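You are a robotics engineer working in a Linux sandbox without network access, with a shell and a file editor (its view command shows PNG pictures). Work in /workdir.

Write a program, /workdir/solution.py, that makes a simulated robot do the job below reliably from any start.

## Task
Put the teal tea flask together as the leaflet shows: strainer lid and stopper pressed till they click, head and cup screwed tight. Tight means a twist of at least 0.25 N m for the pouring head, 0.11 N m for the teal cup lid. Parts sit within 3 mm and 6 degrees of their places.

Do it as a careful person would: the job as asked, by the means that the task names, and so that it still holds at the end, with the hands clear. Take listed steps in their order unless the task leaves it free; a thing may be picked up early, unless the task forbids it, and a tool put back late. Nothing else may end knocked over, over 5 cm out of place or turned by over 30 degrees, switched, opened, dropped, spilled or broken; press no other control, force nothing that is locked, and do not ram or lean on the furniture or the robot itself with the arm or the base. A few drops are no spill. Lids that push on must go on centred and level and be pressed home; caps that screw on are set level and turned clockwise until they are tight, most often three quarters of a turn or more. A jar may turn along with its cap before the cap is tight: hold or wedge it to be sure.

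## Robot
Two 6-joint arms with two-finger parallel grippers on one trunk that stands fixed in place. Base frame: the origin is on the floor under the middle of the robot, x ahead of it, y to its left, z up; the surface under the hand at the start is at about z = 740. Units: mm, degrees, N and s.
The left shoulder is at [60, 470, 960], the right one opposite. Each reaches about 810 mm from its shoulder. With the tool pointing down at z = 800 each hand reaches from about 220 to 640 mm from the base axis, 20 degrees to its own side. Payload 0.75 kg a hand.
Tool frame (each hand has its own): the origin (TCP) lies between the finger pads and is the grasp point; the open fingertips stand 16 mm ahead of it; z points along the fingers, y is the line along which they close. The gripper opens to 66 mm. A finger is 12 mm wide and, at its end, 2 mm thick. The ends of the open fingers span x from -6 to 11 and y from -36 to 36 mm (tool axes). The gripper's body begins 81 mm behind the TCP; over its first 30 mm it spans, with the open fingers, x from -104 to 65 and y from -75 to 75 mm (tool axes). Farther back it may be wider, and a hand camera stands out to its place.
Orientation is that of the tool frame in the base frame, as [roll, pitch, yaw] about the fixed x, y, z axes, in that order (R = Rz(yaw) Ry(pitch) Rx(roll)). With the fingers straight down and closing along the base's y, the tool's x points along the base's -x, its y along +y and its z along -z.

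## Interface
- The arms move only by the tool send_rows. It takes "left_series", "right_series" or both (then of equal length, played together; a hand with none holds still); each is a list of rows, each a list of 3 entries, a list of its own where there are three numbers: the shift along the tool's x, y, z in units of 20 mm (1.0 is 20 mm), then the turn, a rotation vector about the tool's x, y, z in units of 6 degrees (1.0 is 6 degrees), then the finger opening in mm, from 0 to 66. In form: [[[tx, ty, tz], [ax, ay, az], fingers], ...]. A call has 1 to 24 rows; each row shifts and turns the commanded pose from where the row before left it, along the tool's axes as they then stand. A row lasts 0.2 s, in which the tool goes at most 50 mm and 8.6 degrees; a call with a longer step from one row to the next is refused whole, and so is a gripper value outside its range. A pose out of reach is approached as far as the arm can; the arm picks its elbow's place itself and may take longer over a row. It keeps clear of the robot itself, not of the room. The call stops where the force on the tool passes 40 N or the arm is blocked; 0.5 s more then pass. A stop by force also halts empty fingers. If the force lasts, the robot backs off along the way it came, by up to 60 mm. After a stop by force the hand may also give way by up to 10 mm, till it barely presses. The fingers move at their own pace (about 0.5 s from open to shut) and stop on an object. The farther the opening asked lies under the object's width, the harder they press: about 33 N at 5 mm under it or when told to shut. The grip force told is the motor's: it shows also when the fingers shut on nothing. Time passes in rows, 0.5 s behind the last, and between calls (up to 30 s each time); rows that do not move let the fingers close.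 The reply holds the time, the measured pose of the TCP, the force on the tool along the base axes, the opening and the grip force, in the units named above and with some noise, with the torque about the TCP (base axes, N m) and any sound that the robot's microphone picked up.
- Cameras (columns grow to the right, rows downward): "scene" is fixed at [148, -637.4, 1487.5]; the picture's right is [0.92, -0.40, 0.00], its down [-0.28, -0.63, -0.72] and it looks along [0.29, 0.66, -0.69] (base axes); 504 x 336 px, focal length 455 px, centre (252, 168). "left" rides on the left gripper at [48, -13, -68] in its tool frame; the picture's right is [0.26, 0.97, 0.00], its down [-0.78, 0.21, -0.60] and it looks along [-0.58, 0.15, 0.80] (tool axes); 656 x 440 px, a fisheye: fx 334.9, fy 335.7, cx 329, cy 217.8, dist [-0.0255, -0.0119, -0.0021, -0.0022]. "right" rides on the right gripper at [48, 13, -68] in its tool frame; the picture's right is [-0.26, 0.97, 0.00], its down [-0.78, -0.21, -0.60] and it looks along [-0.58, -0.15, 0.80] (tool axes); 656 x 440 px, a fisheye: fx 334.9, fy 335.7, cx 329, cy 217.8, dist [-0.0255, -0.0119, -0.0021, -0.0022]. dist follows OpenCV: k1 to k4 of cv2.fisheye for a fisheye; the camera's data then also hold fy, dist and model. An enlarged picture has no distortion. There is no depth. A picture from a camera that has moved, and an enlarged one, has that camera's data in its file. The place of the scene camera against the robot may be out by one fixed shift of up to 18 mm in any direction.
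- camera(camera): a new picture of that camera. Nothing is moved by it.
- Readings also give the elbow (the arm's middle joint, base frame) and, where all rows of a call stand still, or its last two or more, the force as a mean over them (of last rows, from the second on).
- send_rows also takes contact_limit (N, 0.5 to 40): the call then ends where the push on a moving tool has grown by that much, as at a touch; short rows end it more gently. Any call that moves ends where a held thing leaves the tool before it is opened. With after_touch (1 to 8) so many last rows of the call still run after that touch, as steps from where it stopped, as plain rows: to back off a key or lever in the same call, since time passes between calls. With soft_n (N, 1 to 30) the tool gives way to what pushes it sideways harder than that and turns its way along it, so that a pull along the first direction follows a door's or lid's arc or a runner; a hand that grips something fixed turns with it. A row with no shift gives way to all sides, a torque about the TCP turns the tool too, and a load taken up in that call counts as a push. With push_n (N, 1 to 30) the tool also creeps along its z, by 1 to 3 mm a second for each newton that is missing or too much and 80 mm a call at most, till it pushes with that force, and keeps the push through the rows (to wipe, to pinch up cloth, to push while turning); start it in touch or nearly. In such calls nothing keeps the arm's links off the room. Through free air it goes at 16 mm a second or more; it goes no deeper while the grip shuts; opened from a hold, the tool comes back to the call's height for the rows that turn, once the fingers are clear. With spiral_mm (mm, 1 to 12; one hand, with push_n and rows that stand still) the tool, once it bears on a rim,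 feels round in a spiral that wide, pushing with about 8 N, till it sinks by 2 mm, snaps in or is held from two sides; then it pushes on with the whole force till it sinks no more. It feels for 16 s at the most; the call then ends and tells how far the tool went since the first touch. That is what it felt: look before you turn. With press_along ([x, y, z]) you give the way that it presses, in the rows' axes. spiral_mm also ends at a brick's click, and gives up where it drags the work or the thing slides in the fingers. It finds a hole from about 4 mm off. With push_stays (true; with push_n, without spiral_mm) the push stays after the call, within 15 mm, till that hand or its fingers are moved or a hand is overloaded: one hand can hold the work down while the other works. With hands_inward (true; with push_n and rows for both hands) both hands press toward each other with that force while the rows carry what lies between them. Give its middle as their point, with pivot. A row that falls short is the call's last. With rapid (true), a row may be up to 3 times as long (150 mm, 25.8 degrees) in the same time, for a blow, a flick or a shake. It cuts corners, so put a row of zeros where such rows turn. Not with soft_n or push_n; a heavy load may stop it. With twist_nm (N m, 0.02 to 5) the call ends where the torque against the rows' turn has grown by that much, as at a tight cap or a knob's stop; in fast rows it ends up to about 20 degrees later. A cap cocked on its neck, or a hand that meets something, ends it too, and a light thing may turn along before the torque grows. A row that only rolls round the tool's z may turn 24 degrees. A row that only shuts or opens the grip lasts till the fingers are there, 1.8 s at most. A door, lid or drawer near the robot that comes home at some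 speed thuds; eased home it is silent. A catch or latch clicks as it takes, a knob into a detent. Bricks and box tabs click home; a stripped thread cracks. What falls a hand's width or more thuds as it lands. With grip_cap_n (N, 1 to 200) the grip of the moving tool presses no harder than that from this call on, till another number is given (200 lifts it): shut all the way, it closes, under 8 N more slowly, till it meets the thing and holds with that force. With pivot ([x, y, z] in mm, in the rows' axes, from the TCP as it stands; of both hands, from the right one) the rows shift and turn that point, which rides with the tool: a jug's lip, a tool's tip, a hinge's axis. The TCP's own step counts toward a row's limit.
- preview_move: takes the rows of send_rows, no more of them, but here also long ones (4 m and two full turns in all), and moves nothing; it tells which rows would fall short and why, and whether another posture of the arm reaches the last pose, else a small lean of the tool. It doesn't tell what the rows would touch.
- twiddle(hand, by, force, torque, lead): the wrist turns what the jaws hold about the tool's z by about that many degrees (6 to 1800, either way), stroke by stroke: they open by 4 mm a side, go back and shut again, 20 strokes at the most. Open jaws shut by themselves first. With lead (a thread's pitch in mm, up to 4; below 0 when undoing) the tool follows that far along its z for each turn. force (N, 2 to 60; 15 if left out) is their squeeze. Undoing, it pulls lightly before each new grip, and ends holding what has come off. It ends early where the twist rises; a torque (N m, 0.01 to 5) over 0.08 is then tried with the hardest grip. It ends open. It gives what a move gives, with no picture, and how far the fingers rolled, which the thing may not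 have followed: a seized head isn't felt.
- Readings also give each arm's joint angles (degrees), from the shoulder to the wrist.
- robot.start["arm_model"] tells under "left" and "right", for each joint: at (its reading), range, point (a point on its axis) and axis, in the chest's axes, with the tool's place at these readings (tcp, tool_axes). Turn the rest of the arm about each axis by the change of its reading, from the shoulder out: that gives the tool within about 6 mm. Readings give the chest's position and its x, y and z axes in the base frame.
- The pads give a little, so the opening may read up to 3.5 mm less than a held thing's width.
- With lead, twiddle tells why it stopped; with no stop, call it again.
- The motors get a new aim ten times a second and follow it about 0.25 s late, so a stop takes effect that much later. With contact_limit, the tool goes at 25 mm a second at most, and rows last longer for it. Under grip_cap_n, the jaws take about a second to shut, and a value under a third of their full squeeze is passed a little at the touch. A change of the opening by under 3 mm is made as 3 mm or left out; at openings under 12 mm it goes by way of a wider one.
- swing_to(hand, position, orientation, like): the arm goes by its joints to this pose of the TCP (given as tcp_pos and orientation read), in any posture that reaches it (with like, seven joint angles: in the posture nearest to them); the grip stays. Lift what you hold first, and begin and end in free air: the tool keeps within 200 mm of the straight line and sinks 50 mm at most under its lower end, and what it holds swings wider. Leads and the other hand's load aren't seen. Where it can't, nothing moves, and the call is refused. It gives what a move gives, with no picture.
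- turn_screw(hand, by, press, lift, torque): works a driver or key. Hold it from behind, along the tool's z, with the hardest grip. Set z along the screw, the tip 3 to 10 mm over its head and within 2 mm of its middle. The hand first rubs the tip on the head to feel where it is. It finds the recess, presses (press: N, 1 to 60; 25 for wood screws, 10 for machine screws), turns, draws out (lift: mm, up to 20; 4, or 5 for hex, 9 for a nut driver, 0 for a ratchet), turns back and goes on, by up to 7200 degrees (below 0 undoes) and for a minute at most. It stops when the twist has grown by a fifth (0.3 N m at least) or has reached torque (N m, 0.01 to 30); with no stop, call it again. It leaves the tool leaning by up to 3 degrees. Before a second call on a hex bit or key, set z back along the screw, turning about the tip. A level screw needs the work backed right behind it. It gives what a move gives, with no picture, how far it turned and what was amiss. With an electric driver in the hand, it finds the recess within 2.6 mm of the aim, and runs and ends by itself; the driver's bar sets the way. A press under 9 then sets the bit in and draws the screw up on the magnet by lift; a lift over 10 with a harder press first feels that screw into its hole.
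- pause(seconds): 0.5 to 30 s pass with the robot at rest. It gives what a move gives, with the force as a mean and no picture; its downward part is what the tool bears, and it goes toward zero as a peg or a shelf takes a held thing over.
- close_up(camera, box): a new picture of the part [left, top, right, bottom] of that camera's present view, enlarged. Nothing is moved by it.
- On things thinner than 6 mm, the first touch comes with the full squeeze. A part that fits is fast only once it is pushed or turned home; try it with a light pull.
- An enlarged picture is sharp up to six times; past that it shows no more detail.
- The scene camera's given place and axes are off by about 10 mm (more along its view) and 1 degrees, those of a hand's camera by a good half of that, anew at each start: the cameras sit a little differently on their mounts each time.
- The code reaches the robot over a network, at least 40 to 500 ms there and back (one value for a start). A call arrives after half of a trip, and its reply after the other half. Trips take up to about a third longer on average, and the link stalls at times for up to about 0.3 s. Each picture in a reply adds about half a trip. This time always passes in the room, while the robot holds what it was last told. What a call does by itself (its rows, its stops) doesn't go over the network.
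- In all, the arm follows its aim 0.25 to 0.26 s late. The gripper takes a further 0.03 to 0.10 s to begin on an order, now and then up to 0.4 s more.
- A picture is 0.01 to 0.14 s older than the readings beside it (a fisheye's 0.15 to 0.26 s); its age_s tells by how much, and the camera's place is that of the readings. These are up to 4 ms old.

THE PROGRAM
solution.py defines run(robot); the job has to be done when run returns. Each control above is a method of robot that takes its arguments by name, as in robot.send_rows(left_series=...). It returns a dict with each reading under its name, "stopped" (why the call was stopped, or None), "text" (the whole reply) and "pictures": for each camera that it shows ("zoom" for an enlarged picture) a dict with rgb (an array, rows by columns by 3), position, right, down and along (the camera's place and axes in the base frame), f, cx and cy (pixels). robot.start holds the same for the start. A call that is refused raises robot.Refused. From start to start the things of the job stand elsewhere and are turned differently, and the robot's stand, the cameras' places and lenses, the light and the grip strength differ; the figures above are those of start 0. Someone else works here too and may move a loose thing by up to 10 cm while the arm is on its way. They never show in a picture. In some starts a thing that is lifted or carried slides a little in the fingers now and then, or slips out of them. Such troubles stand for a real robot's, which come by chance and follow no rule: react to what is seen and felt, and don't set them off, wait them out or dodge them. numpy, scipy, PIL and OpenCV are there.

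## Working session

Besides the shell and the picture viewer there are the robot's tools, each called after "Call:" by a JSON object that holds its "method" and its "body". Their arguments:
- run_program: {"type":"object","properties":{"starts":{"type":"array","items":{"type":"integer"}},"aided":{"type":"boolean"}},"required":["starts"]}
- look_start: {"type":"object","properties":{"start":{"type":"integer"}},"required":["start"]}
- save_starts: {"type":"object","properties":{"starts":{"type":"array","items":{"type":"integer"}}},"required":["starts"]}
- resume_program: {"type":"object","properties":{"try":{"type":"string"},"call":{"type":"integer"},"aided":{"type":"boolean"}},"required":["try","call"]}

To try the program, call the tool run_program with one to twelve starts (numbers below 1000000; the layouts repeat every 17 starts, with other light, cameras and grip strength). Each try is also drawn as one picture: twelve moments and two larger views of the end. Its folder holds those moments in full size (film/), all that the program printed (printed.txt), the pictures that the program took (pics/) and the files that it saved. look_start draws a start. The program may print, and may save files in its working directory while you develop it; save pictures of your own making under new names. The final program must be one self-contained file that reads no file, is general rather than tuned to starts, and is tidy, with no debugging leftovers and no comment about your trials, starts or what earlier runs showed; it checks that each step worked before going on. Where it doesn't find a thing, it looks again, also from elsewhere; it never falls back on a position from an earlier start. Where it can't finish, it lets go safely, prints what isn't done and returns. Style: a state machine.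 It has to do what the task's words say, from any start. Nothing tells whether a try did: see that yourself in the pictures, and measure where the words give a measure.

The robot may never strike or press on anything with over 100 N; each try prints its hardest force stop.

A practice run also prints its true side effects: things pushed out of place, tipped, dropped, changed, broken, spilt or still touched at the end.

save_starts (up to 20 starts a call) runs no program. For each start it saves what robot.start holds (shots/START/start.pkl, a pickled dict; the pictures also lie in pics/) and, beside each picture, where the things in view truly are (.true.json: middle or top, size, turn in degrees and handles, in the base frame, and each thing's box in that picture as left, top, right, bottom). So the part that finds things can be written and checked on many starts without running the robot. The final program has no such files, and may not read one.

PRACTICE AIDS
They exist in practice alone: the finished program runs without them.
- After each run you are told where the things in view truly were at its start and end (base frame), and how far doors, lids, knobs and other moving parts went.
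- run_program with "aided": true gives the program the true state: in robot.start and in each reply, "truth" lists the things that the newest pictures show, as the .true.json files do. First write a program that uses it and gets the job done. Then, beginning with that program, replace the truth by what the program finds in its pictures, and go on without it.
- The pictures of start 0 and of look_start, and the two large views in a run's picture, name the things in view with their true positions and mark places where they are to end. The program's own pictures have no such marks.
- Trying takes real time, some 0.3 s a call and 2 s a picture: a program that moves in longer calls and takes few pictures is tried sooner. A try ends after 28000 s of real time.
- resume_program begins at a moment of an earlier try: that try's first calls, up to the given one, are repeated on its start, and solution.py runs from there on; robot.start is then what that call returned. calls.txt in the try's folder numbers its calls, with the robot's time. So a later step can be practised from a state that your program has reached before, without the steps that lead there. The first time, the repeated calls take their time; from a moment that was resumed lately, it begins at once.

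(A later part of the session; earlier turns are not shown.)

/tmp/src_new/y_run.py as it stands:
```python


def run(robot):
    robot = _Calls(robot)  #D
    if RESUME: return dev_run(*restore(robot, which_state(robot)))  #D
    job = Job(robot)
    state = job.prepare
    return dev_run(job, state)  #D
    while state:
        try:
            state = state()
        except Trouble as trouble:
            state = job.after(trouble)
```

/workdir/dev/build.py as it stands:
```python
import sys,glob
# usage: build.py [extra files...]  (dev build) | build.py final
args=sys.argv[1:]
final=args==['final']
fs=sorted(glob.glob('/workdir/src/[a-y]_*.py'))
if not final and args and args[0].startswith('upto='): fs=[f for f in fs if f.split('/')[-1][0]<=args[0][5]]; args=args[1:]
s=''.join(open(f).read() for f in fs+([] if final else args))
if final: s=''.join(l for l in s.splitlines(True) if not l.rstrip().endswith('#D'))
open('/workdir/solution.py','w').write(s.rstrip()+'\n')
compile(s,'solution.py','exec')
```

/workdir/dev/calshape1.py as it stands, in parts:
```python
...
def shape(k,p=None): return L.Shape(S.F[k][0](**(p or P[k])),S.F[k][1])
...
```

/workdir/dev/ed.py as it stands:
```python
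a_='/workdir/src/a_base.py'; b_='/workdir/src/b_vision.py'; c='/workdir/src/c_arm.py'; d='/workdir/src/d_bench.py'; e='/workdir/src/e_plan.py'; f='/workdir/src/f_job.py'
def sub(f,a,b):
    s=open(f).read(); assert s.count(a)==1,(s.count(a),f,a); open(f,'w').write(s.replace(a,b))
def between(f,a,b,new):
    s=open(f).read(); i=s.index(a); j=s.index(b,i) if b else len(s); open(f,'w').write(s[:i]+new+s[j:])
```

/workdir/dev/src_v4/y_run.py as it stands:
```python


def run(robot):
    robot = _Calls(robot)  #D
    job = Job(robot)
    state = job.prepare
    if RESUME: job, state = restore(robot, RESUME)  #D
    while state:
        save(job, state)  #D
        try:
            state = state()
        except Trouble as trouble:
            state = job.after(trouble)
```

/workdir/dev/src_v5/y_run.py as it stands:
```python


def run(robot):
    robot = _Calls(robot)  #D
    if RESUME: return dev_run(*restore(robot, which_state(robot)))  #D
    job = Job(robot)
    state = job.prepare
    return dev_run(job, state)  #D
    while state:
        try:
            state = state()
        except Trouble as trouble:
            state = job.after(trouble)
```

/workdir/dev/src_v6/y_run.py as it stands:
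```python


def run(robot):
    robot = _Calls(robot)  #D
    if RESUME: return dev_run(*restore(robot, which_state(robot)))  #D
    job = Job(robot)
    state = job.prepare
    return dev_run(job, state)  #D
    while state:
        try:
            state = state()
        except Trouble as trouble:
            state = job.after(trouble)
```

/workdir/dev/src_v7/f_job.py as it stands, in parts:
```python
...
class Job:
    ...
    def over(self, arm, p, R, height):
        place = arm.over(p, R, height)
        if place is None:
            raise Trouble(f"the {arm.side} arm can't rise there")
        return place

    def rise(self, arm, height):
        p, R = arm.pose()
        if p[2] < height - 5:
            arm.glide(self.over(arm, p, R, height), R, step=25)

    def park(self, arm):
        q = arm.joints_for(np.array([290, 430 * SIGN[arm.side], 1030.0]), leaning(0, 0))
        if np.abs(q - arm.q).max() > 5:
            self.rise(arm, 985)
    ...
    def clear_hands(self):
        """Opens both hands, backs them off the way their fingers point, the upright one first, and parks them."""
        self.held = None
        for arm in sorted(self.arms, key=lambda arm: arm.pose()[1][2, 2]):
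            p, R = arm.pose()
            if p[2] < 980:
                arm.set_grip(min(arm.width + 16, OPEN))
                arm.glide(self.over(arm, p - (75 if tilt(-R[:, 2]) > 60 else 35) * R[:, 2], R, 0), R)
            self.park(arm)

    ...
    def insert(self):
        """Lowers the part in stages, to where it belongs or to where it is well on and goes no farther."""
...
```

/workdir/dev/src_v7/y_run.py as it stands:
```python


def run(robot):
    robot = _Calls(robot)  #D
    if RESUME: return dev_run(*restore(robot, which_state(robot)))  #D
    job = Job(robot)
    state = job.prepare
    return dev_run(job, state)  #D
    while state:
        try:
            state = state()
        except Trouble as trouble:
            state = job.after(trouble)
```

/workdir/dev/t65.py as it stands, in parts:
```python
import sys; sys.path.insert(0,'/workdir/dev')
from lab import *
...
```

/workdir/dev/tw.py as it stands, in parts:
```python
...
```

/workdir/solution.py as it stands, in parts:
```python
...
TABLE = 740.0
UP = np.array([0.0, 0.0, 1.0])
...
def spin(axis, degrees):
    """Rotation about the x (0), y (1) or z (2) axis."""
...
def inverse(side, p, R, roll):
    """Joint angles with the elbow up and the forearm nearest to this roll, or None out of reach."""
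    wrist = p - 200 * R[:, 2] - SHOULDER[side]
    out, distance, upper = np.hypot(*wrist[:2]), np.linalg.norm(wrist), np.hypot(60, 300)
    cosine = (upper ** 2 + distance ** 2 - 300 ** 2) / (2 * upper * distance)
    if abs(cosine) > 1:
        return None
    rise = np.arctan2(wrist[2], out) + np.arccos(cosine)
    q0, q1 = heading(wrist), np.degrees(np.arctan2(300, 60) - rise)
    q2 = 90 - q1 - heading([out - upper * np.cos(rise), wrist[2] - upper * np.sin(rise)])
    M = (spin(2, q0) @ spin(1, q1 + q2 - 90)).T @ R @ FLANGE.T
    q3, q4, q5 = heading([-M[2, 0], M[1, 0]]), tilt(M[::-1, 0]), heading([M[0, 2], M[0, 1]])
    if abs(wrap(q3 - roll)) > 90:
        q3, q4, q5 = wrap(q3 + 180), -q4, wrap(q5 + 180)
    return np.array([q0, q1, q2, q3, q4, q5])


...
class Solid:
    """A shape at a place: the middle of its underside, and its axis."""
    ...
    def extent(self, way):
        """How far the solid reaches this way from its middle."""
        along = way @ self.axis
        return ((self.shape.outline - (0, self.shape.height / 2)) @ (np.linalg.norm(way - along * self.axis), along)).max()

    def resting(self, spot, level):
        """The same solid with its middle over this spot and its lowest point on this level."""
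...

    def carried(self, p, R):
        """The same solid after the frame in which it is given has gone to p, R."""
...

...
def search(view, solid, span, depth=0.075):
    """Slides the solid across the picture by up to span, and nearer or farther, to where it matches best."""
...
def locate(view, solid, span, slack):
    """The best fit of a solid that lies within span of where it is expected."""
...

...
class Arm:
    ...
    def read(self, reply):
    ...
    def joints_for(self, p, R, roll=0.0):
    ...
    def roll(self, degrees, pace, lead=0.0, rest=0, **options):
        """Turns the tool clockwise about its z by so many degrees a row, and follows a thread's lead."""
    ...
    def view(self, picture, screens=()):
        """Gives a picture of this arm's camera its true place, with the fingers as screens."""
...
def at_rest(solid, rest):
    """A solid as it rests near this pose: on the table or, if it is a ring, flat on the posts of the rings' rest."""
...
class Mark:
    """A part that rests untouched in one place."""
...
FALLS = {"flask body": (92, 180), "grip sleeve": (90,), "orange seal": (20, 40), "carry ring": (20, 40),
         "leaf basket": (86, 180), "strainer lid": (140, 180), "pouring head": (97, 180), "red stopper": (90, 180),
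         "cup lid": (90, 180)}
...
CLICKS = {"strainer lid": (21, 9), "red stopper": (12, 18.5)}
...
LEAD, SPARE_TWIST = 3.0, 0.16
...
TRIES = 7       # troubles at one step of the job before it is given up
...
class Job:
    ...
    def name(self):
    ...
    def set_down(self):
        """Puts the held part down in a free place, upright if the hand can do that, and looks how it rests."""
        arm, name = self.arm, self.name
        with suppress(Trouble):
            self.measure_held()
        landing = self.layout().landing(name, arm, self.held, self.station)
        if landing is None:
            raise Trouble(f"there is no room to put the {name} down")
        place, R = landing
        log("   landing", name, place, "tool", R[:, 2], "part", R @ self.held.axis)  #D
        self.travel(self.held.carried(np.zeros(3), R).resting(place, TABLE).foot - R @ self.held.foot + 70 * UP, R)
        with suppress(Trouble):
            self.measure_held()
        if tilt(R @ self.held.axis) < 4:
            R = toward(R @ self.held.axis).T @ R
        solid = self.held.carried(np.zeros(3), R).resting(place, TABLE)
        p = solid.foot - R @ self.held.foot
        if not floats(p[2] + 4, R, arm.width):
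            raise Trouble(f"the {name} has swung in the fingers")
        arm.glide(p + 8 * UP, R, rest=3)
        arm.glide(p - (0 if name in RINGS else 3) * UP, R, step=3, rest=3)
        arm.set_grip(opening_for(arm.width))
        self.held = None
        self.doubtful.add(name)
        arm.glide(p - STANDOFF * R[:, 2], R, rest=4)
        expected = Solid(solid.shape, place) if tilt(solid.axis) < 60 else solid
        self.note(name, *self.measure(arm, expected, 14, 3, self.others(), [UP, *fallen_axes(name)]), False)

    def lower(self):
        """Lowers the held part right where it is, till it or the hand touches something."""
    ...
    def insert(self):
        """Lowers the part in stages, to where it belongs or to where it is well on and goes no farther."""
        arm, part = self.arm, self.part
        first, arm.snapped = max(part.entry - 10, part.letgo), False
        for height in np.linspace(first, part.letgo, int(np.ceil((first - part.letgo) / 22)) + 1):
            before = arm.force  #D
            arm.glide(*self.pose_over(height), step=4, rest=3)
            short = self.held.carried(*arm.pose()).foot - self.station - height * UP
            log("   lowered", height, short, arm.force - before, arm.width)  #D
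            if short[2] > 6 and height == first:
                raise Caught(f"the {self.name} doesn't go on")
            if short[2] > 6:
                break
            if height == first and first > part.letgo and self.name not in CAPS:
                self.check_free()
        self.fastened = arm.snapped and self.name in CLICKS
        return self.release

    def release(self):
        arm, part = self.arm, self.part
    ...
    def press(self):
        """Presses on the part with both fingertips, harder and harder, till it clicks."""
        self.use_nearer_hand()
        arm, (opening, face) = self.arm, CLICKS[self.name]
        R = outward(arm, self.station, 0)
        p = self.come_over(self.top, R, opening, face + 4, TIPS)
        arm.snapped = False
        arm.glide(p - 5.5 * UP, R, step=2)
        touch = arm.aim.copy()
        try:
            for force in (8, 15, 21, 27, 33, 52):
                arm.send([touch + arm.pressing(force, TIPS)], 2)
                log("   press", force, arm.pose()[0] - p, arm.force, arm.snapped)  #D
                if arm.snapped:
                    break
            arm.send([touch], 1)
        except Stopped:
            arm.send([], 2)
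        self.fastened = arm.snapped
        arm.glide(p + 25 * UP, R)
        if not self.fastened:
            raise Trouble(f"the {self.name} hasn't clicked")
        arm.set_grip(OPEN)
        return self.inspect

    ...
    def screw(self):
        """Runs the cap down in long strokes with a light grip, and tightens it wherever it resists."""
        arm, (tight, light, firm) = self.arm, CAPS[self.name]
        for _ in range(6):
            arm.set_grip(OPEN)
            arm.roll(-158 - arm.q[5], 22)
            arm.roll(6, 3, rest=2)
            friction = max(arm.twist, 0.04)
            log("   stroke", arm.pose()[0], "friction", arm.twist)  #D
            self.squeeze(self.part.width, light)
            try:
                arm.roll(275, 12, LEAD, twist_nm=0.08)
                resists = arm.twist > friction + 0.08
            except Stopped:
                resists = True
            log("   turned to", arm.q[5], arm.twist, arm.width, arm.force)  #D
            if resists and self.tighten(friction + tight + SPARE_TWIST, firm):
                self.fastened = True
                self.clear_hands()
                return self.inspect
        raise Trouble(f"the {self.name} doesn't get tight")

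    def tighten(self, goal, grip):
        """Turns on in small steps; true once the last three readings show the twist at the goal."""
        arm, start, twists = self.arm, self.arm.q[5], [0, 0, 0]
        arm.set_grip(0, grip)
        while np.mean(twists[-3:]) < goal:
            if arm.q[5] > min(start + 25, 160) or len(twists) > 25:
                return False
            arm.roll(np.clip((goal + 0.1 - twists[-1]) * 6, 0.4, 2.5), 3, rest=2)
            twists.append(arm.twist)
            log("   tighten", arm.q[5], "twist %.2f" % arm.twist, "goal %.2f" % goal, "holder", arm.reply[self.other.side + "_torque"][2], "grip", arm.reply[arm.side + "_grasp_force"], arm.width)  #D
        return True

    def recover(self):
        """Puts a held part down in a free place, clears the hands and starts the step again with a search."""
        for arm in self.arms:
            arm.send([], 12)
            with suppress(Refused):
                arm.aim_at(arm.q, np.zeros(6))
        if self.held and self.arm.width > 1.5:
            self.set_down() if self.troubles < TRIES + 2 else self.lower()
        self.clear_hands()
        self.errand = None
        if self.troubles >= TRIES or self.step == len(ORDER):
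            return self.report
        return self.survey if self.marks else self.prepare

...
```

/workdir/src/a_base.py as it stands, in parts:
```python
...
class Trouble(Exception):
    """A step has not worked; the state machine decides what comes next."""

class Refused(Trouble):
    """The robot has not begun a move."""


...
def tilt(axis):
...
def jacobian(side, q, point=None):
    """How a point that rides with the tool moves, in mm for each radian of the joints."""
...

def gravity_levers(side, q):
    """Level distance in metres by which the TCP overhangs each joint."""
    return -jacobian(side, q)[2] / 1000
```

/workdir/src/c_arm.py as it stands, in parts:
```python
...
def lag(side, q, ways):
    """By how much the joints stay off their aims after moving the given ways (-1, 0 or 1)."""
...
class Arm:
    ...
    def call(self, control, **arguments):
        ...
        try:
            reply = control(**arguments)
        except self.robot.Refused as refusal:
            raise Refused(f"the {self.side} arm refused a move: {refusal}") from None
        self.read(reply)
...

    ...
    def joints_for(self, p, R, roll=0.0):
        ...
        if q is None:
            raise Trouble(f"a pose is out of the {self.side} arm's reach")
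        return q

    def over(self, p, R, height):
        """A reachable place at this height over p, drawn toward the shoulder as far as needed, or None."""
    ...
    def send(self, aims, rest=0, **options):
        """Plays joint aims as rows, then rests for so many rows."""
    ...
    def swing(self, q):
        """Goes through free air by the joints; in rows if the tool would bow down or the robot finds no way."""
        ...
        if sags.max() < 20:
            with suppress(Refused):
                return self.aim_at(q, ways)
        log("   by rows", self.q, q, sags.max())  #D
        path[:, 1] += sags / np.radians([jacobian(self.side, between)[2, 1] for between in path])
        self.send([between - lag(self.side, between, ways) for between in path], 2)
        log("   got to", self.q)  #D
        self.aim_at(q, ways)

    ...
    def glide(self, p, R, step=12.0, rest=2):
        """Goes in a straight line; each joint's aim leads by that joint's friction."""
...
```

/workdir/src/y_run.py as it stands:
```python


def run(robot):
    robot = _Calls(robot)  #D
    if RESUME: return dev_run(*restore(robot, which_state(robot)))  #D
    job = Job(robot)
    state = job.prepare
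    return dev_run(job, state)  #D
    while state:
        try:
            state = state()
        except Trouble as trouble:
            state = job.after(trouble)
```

```bash
cd /workdir
sed -i 's/class Refused(Trouble)/class Infeasible(Trouble)/; s/"""The robot has not begun a move."""/"""A move can'"'"'t be made, and has not been begun."""/' src/a_base.py
sed -i 's/raise Refused(/raise Infeasible(/; s/suppress(Refused)/suppress(Infeasible)/' src/c_arm.py src/f_job.py
python3 - <<'EOF'
import sys; sys.path.insert(0,'/workdir/dev')
from ed import *
sub(c,'''raise Trouble(f"a pose is out of the''','''raise Infeasible(f"a pose is out of the''')
sub(c,'''        path[:, 1] += sags / np.radians([jacobian(self.side, between)[2, 1] for between in path])
        self.send([between - lag(self.side, between, ways) for between in path], 2)
''','''        path = [lifted(self.side, between, sag) for between, sag in zip(path, sags)]
        self.send([between - lag(self.side, between, ways) for between in path], 2)
''')
sub(a_,'''def gravity_levers(side, q):''','''def lifted(side, q, rise):
    """The joint angles after the shoulder alone has lifted the TCP by about so much."""
    return q + np.array([0, np.degrees(rise / jacobian(side, q)[2, 1]), 0, 0, 0, 0])


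def gravity_levers(side, q):''')
sub(f,'''raise Trouble(f"the {arm.side} arm can't rise there")''','''raise Infeasible(f"the {arm.side} arm can't rise there")''')
sub(f,'''        if p[2] < height - 5:
            arm.glide(self.over(arm, p, R, height), R, step=25)
''','''        if p[2] < height - 5:
            try:
                arm.glide(self.over(arm, p, R, height), R, step=25)
            except Infeasible:
                arm.swing(lifted(arm.side, arm.q, height - p[2]))
''')
sub(f,'''                arm.glide(self.over(arm, p - (75 if tilt(-R[:, 2]) > 60 else 35) * R[:, 2], R, 0), R)
''','''                with suppress(Infeasible):
                    arm.glide(self.over(arm, p - (75 if tilt(-R[:, 2]) > 60 else 35) * R[:, 2], R, 0), R)
''')
EOF
grep -n "Refused" src/*.py; grep -- "-- call" runs/044*/log.txt | sed -n 1,16p | tr '\n' ';'; grep -c . runs/044*/calls.txt; grep -E -- "-- call|TROUBLE" runs/036_start60/log.txt | tail -22 | cut -c1-70 | tr '\n' ';'
```

```text
src/c_arm.py:71:        except self.robot.Refused as refusal:
1050 -- call 447 recover;1060 -- call 452 survey;1149 -- call 480 inspect;1170 -- call 485 recover;1181 -- call 486 survey;1256 -- call 514 arrange;1256 -- call 514 take;1282 -- call 525 put_down;1323 -- call 537 arrange;1323 -- call 537 take;1337 -- call 543 recover;1344 -- call 547 survey;1432 -- call 575 arrange;1432 -- call 575 take;1449 -- call 582 recover;1455 -- call 586 survey;702
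1933 -- call 528 inspect;1942 -- call 534 advance;1942 -- call 534 take;1954 TROUBLE a part isn't where it was last seen;1954 -- call 541 recover;1959 -- call 545 survey;2088 -- call 595 take;2096 TROUBLE a part isn't where it was last seen;2096 -- call 600 recover;2103 -- call 604 survey;2226 -- call 654 take;2233 TROUBLE a part isn't where it was last seen;2233 -- call 659 recover;2237 -- call 663 survey;2353 -- call 713 take;2359 TROUBLE a part isn't where it was last seen;2359 -- call 718 recover;2364 -- call 722 survey;2471 -- call 772 take;2476 TROUBLE a part isn't where it was last seen;2476 -- call 777 recover;2480 -- call 781 report;
```

```bash
cd /workdir; cat > dev/expQ.py <<'EOF'
RESUME=['044_start61:537','036_start60:541']
def HACK(job,state):
    job.doubtful={job.name}
EOF
python3 dev/build.py dev/devlog.py dev/expQ.py
```

```text
(no output)
```

Call:
{"method": "resume_program", "body": {"try": "044_start61", "call": 537}}

```text
start 61: the program ran to its end; ended at 1232 s after 111 calls; force stops 0; side effects: none; picture: runs/048_start61/film.png
truly, at the start (base frame, mm): teal flask body middle [420.0, -101.0, 802.0], turned -138.0 degrees; grip sleeve middle [569.0, -24.0, 765.0], turned 42.0 degrees; orange seal middle [466.0, 267.0, 754.0], turned -80.0 degrees; carry ring middle [449.0, 365.0, 755.0], turned 100.0 degrees; leaf basket middle [584.0, 378.0, 770.0], turned -170.0 degrees; strainer lid middle [307.0, 215.0, 750.0], turned -9.0 degrees; pouring head middle [389.0, 4.0, 764.0], turned -106.0 degrees; red stopper middle [446.0, 167.0, 749.0], turned 178.0 degrees; teal cup lid middle [583.0, -298.0, 765.0], turned -103.0 degrees; ring rest middle [457.0, 321.0, 746.0], turned -80.0 degrees
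truly, at the end (base frame, mm): teal flask body middle [281.0, 78.0, 802.0], turned -119.0 degrees; grip sleeve middle [281.0, 78.0, 775.0], turned 73.0 degrees; orange seal middle [281.0, 77.0, 842.0], turned -119.0 degrees; carry ring middle [279.0, 92.0, 847.0], turned 100.0 degrees; pouring head middle [281.0, 78.0, 874.0], turned -170.0 degrees; teal cup lid middle [281.0, 78.0, 892.0], turned 77.0 degrees; ring rest middle [457.0, 321.0, 746.0], turned -80.0 degrees
The flask is put together.
```

Call:
{"method": "resume_program", "body": {"try": "036_start60", "call": 541}}

```text
start 60: the program ran to its end; ended at 1342 s after 210 calls; force stops 0; side effects: none; picture: runs/049_start60/film.png
truly, at the start (base frame, mm): teal flask body middle [453.0, -16.0, 802.0], turned -51.0 degrees; grip sleeve middle [306.0, 237.0, 765.0], turned -168.0 degrees; orange seal middle [525.0, 195.0, 754.0], turned -68.0 degrees; carry ring middle [488.0, 287.0, 755.0], turned 112.0 degrees; leaf basket middle [615.0, -141.0, 770.0], turned 141.0 degrees; strainer lid middle [377.0, 79.0, 750.0], turned 108.0 degrees; pouring head middle [320.0, -311.0, 764.0], turned -46.0 degrees; red stopper middle [547.0, 81.0, 749.0], turned 174.0 degrees; teal cup lid middle [332.0, 0.0, 765.0], turned -96.0 degrees; ring rest middle [505.0, 246.0, 746.0], turned -68.0 degrees
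truly, at the end (base frame, mm): teal flask body middle [280.0, -40.0, 802.0], turned -68.0 degrees; grip sleeve middle [280.0, -41.0, 775.0], turned 176.0 degrees; orange seal middle [280.0, -40.0, 842.0], turned -68.0 degrees; carry ring middle [278.0, -26.0, 847.0], turned 100.0 degrees; pouring head middle [280.0, -40.0, 874.0], turned -75.0 degrees; red stopper middle [280.0, -40.0, 902.0], turned 102.0 degrees; teal cup lid middle [280.0, -40.0, 892.0], turned 90.0 degrees; ring rest middle [505.0, 246.0, 746.0], turned -68.0 degrees
Trouble: the cup lid isn't to be seen on the flask
The flask is put together.
```

```bash
cd /workdir; ls runs | tail -4; cp -r src dev/src_v8 2>/dev/null
for r in 048 049; do grep -E "survey \{|grip |gripped|landing|TROUBLE|STOP|HEARD|==|inspect \[|by rows" runs/$r*/log.txt | grep -v tighten | cut -c1-170; echo; done; python3 dev/tw.py 048; python3 dev/tw.py 049
```

```text
047_start108
047_start109
048_start61
049_start60
 263    grip cup lid right score 24 yaw 20 pitch -45 errand [ 0.63  0.32 -0.71] 58
 300    gripped 56.4 13.3 [-15.23   0.75  29.96] [ 0.71 -0.   -0.71]
 310    landing cup lid [ 360. -360.  740.] tool [-0.66 -0.24 -0.71] part [0.   0.01 1.  ]
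 320    by rows [ 22.57 -20.12 139.25   6.69  15.24  -1.  ] [ 19.55  25.57  81.46   0.85 118.36   2.85] 35.26
 364    grip cup lid right score 25 yaw 20 pitch 18  [ 0.29  0.11 -0.95] 58
 397    gripped 56.3 16.0 [14.32 -0.45 49.43] [-0.31  0.   -0.95]
 494    inspect [278.97  79.3  741.38] 0.88 [ 0.04 -0.08  4.27] tilt 0.49 0.92 False
 781    STOP left stopped in row 23 (left hand): the torque grew by the amount asked; the commanded pose is now the measured one [-0.1  0.3  1.4] 56.6
 963    inspect [279.72  80.44 741.15] 0.88 [ 0.1  -0.12 -0.06] tilt 0.47 0.90 True
 963 == []

1617 survey {'flask body': (3, 280.0, -37.0), 'cup lid': (2, 212.0, 136.0, 90, -125)}
1636    inspect [280.65 -37.85 738.64] 0.84 [ 1.89  2.36 17.25] tilt 23.3 0.29 False
1636 TROUBLE the cup lid isn't to be seen on the flask
1742 survey {'cup lid': (2, 214.0, 136.0, 91, 55), 'flask body': (2, 279.0, -37.0)}
1743    grip cup lid left score -10 yaw 70 pitch 65 errand [-0.67 -0.06 -0.74] 58
1773    gripped 57.0 12.8 [28.81  0.23 23.3 ] [-0.91  0.   -0.42]
1785    landing cup lid [400. 200. 740.] tool [-0.05  0.01 -1.  ] part [-0.98  0.2   0.01]
1840    grip cup lid left score 24 yaw 16 pitch -45 errand [ 0.62 -0.49 -0.61] 58
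1867    gripped 57.0 12.2 [-15.87   1.62  30.67] [ 0.71 -0.01 -0.71]
1872    landing cup lid [320. 200. 740.] tool [-0.49  0.51 -0.71] part [-0. -0.  1.]
1876    by rows [-38.68  -8.25 132.72   6.2    0.71 -47.3 ] [-46.64  28.57  76.54   0.9  118.64  -1.71] 54.59
1896    grip cup lid left score 28 yaw -50 pitch 9  [ 0.1  -0.12 -0.99] 58
1910    gripped 57.0 12.3 [ 9.15  0.15 51.07] [-0.16  0.   -0.99]
1962    inspect [280.62 -37.66 740.44] 0.86 [ 0.1  -0.29  3.47] tilt 0.32 0.90 False
2174    STOP right stopped in row 23 (right hand): the torque grew by the amount asked; the commanded pose is now the measured one [-0.4 -1.4 -0.3] 56.3
2378    inspect [281.02 -38.26 739.16] 0.93 [-0.01 -0.04  0.82] tilt 0.13 0.91 True
2378 == []

048_start61 0 snaps; fr -0.03 tw [0.28, 0.32, 0.34] holder -0.29 | rows 1
049_start60 0 snaps; fr 0.03 tw [0.32, 0.25, 0.43] holder -0.30 | rows 1
```

```bash
cd /workdir; python3 - <<'EOF'
import sys; sys.path.insert(0,'/workdir/dev')
from ed import *
sub(f,'''        if self.held and self.arm.width > 1.5:
            self.set_down() if self.troubles < TRIES + 2 else self.lower()
''','''        holding = self.held and self.arm.width > 1.5
        if holding and self.troubles < TRIES + 2:
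            self.set_down()
        elif holding:
            self.lower()
''')
sub(f,'''            raise Trouble(f"the {self.name} hasn't clicked")
''','''            raise Trouble(f"the {self.name} hasn't clicked")
        print(f"The {self.name} has clicked.")
''')
sub(f,'''            if resists and self.tighten(friction + tight + SPARE_TWIST, firm):
                self.fastened = True
''','''            twist = self.tighten(friction + tight + SPARE_TWIST, firm) if resists else None
            if twist:
                print(f"The {self.name} is tight at {twist - friction:.2f} N m.")
                self.fastened = True
''')
sub(f,'''"""Turns on in small steps; true once the last three readings show the twist at the goal."""''',
      '''"""Turns on in small steps till the mean of three readings of the twist is at the goal; gives that, or None."""''')
sub(f,'''                return False
            arm.roll(np.clip''','''                return None
            arm.roll(np.clip''')
sub(f,'''arm.reply[arm.side + "_grasp_force"], arm.width)  #D
        return True
''','''arm.reply[arm.side + "_grasp_force"], arm.width)  #D
        return np.mean(twists[-3:])
''')
sub(f,'''        self.fastened = arm.snapped and self.name in CLICKS
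''','''        self.fastened = arm.snapped and self.name in CLICKS
        if self.fastened:
            print(f"The {self.name} has clicked.")
''')
sub('/workdir/src/y_run.py','''        except Trouble as trouble:
''','''        except Exception as trouble:    # whatever has gone wrong, the hands must still let go safely
''')
EOF
cat > dev/lint.py <<'EOF'
import ast,re,collections
s=open('/workdir/solution.py').read(); t=ast.parse(s)
for i,l in enumerate(s.splitlines(),1):
    if len(l)>120: print('long',i,len(l),l.strip()[:150])
    if l!=l.rstrip(): print('trail',i)
words=collections.Counter(re.findall(r'\w+',s))
for n in ast.walk(t):
    if isinstance(n,(ast.FunctionDef,ast.ClassDef)) and words[n.name]<2 and not n.name.startswith('__') and n.name!='run': print('unused def',n.name)
    if isinstance(n,ast.Attribute) and isinstance(n.ctx,ast.Store) and not any(isinstance(m,ast.Attribute) and m.attr==n.attr and isinstance(m.ctx,ast.Load) for m in ast.walk(t)): print('unused attr',n.attr)
    if isinstance(n,ast.FunctionDef):
        st={m.id for m in ast.walk(n) if isinstance(m,ast.Name) and isinstance(m.ctx,ast.Store)}|{a.arg for a in n.args.args}
        ld={m.id for m in ast.walk(n) if isinstance(m,ast.Name) and isinstance(m.ctx,ast.Load)}
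        for x in st-ld-{'_','self'}: print('unused local',n.name,x)
loads={m.id for m in ast.walk(t) if isinstance(m,ast.Name) and isinstance(m.ctx,ast.Load)}
stores={m.id for m in ast.walk(t) if isinstance(m,ast.Name) and isinstance(m.ctx,ast.Store)}|{a.arg for m in ast.walk(t) if isinstance(m,ast.arguments) for a in m.args+([m.vararg] if m.vararg else [])+([m.kwarg] if m.kwarg else [])}|{n.name for n in ast.walk(t) if isinstance(n,(ast.FunctionDef,ast.ClassDef,ast.ExceptHandler))}|{a.asname or a.name for n in ast.walk(t) if isinstance(n,(ast.Import,ast.ImportFrom)) for a in n.names}
import builtins
print('undefined',loads-stores-set(dir(builtins))); print('unused',{x for x in stores-loads if x and x.isupper()})
EOF
python3 dev/build.py final; python3 dev/lint.py; wc -l solution.py
```

```text
long 252 123 return ((self.shape.outline - (0, self.shape.height / 2)) @ (np.linalg.norm(way - along * self.axis), along)).max()
long 821 125 return [spin(2, yaw) @ spin(1, angle) @ UP for angle in FALLS[name] for yaw in range(0, 360, 20 if angle < 180 else 360)]
long 1215 127 rough = [search(view, at_rest(Solid(solid.shape, solid.middle - axis * solid.shape.height / 2, axis), self.rest), span)
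long 1232 122 found = max(found, *(locate(view, expected.carried(pinch - swing @ pinch + slide * view.R[:, 2], swing), 8, 6)
long 1343 124 self.arm.send([self.arm.joints_for(p + solid.resting(solid.middle, TABLE).foot - solid.foot, R, self.arm.q[3])],
long 1412 125 self.marks = {name: Mark(Solid(shapes[name], solid.foot, solid.axis)) for name, (solid, _) in chosen.items()}
undefined set()
unused set()
1757 solution.py
```

```bash
cd /workdir; python3 - <<'EOF'
import sys; sys.path.insert(0,'/workdir/dev')
from ed import *
sub(b_,'''        along = way @ self.axis
        return ((self.shape.outline - (0, self.shape.height / 2)) @ (np.linalg.norm(way - along * self.axis), along)).max()
''','''        corners, along = self.shape.outline - (0, self.shape.height / 2), way @ self.axis
        return (corners @ (np.linalg.norm(way - along * self.axis), along)).max()
''')
sub(d,'''    return [spin(2, yaw) @ spin(1, angle) @ UP for angle in FALLS[name] for yaw in range(0, 360, 20 if angle < 180 else 360)]
''','''    return [spin(2, yaw) @ spin(1, angle) @ UP for angle in FALLS[name]
            for yaw in (range(0, 360, 20) if angle < 180 else [0])]
''')
sub(f,'''        rough = [search(view, at_rest(Solid(solid.shape, solid.middle - axis * solid.shape.height / 2, axis), self.rest), span)
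                 for axis in axes]
''','''        turned = [Solid(solid.shape, solid.middle - axis * solid.shape.height / 2, axis) for axis in axes]
        rough = [search(view, at_rest(guess, self.rest), span) for guess in turned]
''')
sub(f,'''            found = max(found, *(locate(view, expected.carried(pinch - swing @ pinch + slide * view.R[:, 2], swing), 8, 6)
                                 for swing in swings for slide in (0, 8)), key=lambda solid: solid.score)
''','''            guesses = [expected.carried(pinch - swing @ pinch + slide * view.R[:, 2], swing)
                       for swing in swings for slide in (0, 8)]
            found = max(found, *(locate(view, guess, 8, 6) for guess in guesses), key=lambda solid: solid.score)
''')
sub(f,'''        with suppress(Trouble):
            self.arm.send([self.arm.joints_for(p + solid.resting(solid.middle, TABLE).foot - solid.foot, R, self.arm.q[3])],
                          contact_limit=8)
''','''        drop = solid.resting(solid.middle, TABLE).foot - solid.foot
        with suppress(Trouble):
            self.arm.send([self.arm.joints_for(p + drop, R, self.arm.q[3])], contact_limit=8)
''')
sub(f,'''                self.marks = {name: Mark(Solid(shapes[name], solid.foot, solid.axis)) for name, (solid, _) in chosen.items()}
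''','''                self.marks = {name: Mark(Solid(shapes[name], solid.foot, solid.axis))
                              for name, (solid, _) in chosen.items()}
''')
EOF
python3 dev/build.py final; python3 dev/lint.py; grep -nE "log\(|shot\(|keep\(|#D|RESUME|pickle|open\(" solution.py; grep -n "#" solution.py | grep -v "^[0-9]*:# ---" | cut -c1-170; tail -14 solution.py; md5sum solution.py; cp solution.py dev/final_v9.py; cp -r src dev/src_v9
```

```text
undefined set()
unused set()
368:        red, green, blue = 2 * np.log(self.sample(self.project(points)[None])[0].T)
700:            grey = cv2.GaussianBlur(np.log(picture["rgb"].sum(2, dtype=np.float32) + 30), (0, 0), view.f / 130)
298:FIT_STAGES = ((14, 6), (10, 4), (8, 2.5), (5, 1.5), (4, 1), (3, 0.7))    # reach and softness in pixels
444:TIPS = np.array([3.3, 0.0, 16.0])       # the point between the fingertips, in the tool frame
445:STIFFNESS = np.array([100.0, 280, 230, 80, 100, 10])    # N m for each radian
450:# One finger, y counted from its gripping face: the corners of its tip, then points farther back.
487:        self.errors = np.zeros(11)      # six joint offsets, three sags, two leans of the tool
488:        self.mount = np.zeros(6)        # how the camera sits off its given place
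547:    # moving
657:    # looking
799:# For each part a circle on its surface (radius, height), and its colour there against the table's.
805:# The tilts at which a part may come to rest when it has fallen.
886:# tips: height of the fingertips on the part; width: what they grip there, with so many newtons; wall: how far
887:# beside its axis they grip. Then three heights of its underside over the table: where it meets the flask,
888:# where it is let go and where it belongs.
901:# Rings, and the slope at which they are hooked over the neck.
903:# Parts that click: the opening of the fingers that press them, and the height of the face that they press on.
905:# Caps: the twist in N m that makes them tight, and the grips with which they are run down and tightened.
909:# Ways in which a part may lie cocked on the neck: how much lower, how far aside and how steeply.
911:# Where a fallen part is gripped across: the height on its axis, and its width there.
917:GAP = 55.0              # the room that a part needs round its axis where it is put down
918:STAND_EDGE = 184.0      # a low hand has to stay this far ahead of the robot's middle
921:# R: the tool's axes; point: the point of the tool that comes to this height on the part's axis.
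993:    # It is stood up, else laid on its side, else left upside down; the lid drops upright from a steep tilt.
995:    tilts.append((0, 180, 300))     # at the worst it is left to settle by itself
1069:                if name == SEAL:    # it is best pinched at its high side
1103:                    if not upright:     # it will be taken again from its top end, and not over the robot's stand
1144:            if ORDER[step] in layout.solids:    # a part that no grip brings there is put nearer first
1153:# Poses of the left hand from which the table is searched: x, y, z, yaw and pitch.
1157:TRIES = 7       # troubles at one step of the job before it is given up
1158:ERRANDS = 16    # how often parts may be moved about on the table in all
1170:        self.doubtful = set()   # parts that may have fallen over
1172:        self.errand = None      # a part that is being moved on the table
1173:        self.held = None        # the part in the fingers, in the tool frame
1174:        self.top = None         # the part that has been laid on the flask
1176:    # what is known
1253:        if self.name == SEAL:   # it springs back
1256:    # getting about
1374:    # states
1528:        p[2] += max(TABLE + rim + 0.2 - (p + FINGER[:3] @ R.T)[:, 2].min(), 0)     # the inner finger stays over the rim
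1614:            return self.advance     # the carry ring takes it down
1759:        except Exception as trouble:    # whatever has gone wrong, the hands must still let go safely
        """The state that follows a trouble."""
        print(f"Trouble: {trouble}")
        self.doubtful.update([self.errand] if self.errand else ORDER[self.step:][:1])
        return self.again(self.align if isinstance(trouble, Caught) and self.troubles % 3 < 2 else self.recover)


def run(robot):
    job = Job(robot)
    state = job.prepare
    while state:
        try:
            state = state()
        except Exception as trouble:    # whatever has gone wrong, the hands must still let go safely
            state = job.after(trouble)
e97bdc5afc0651236a02defb03136991  solution.py
```

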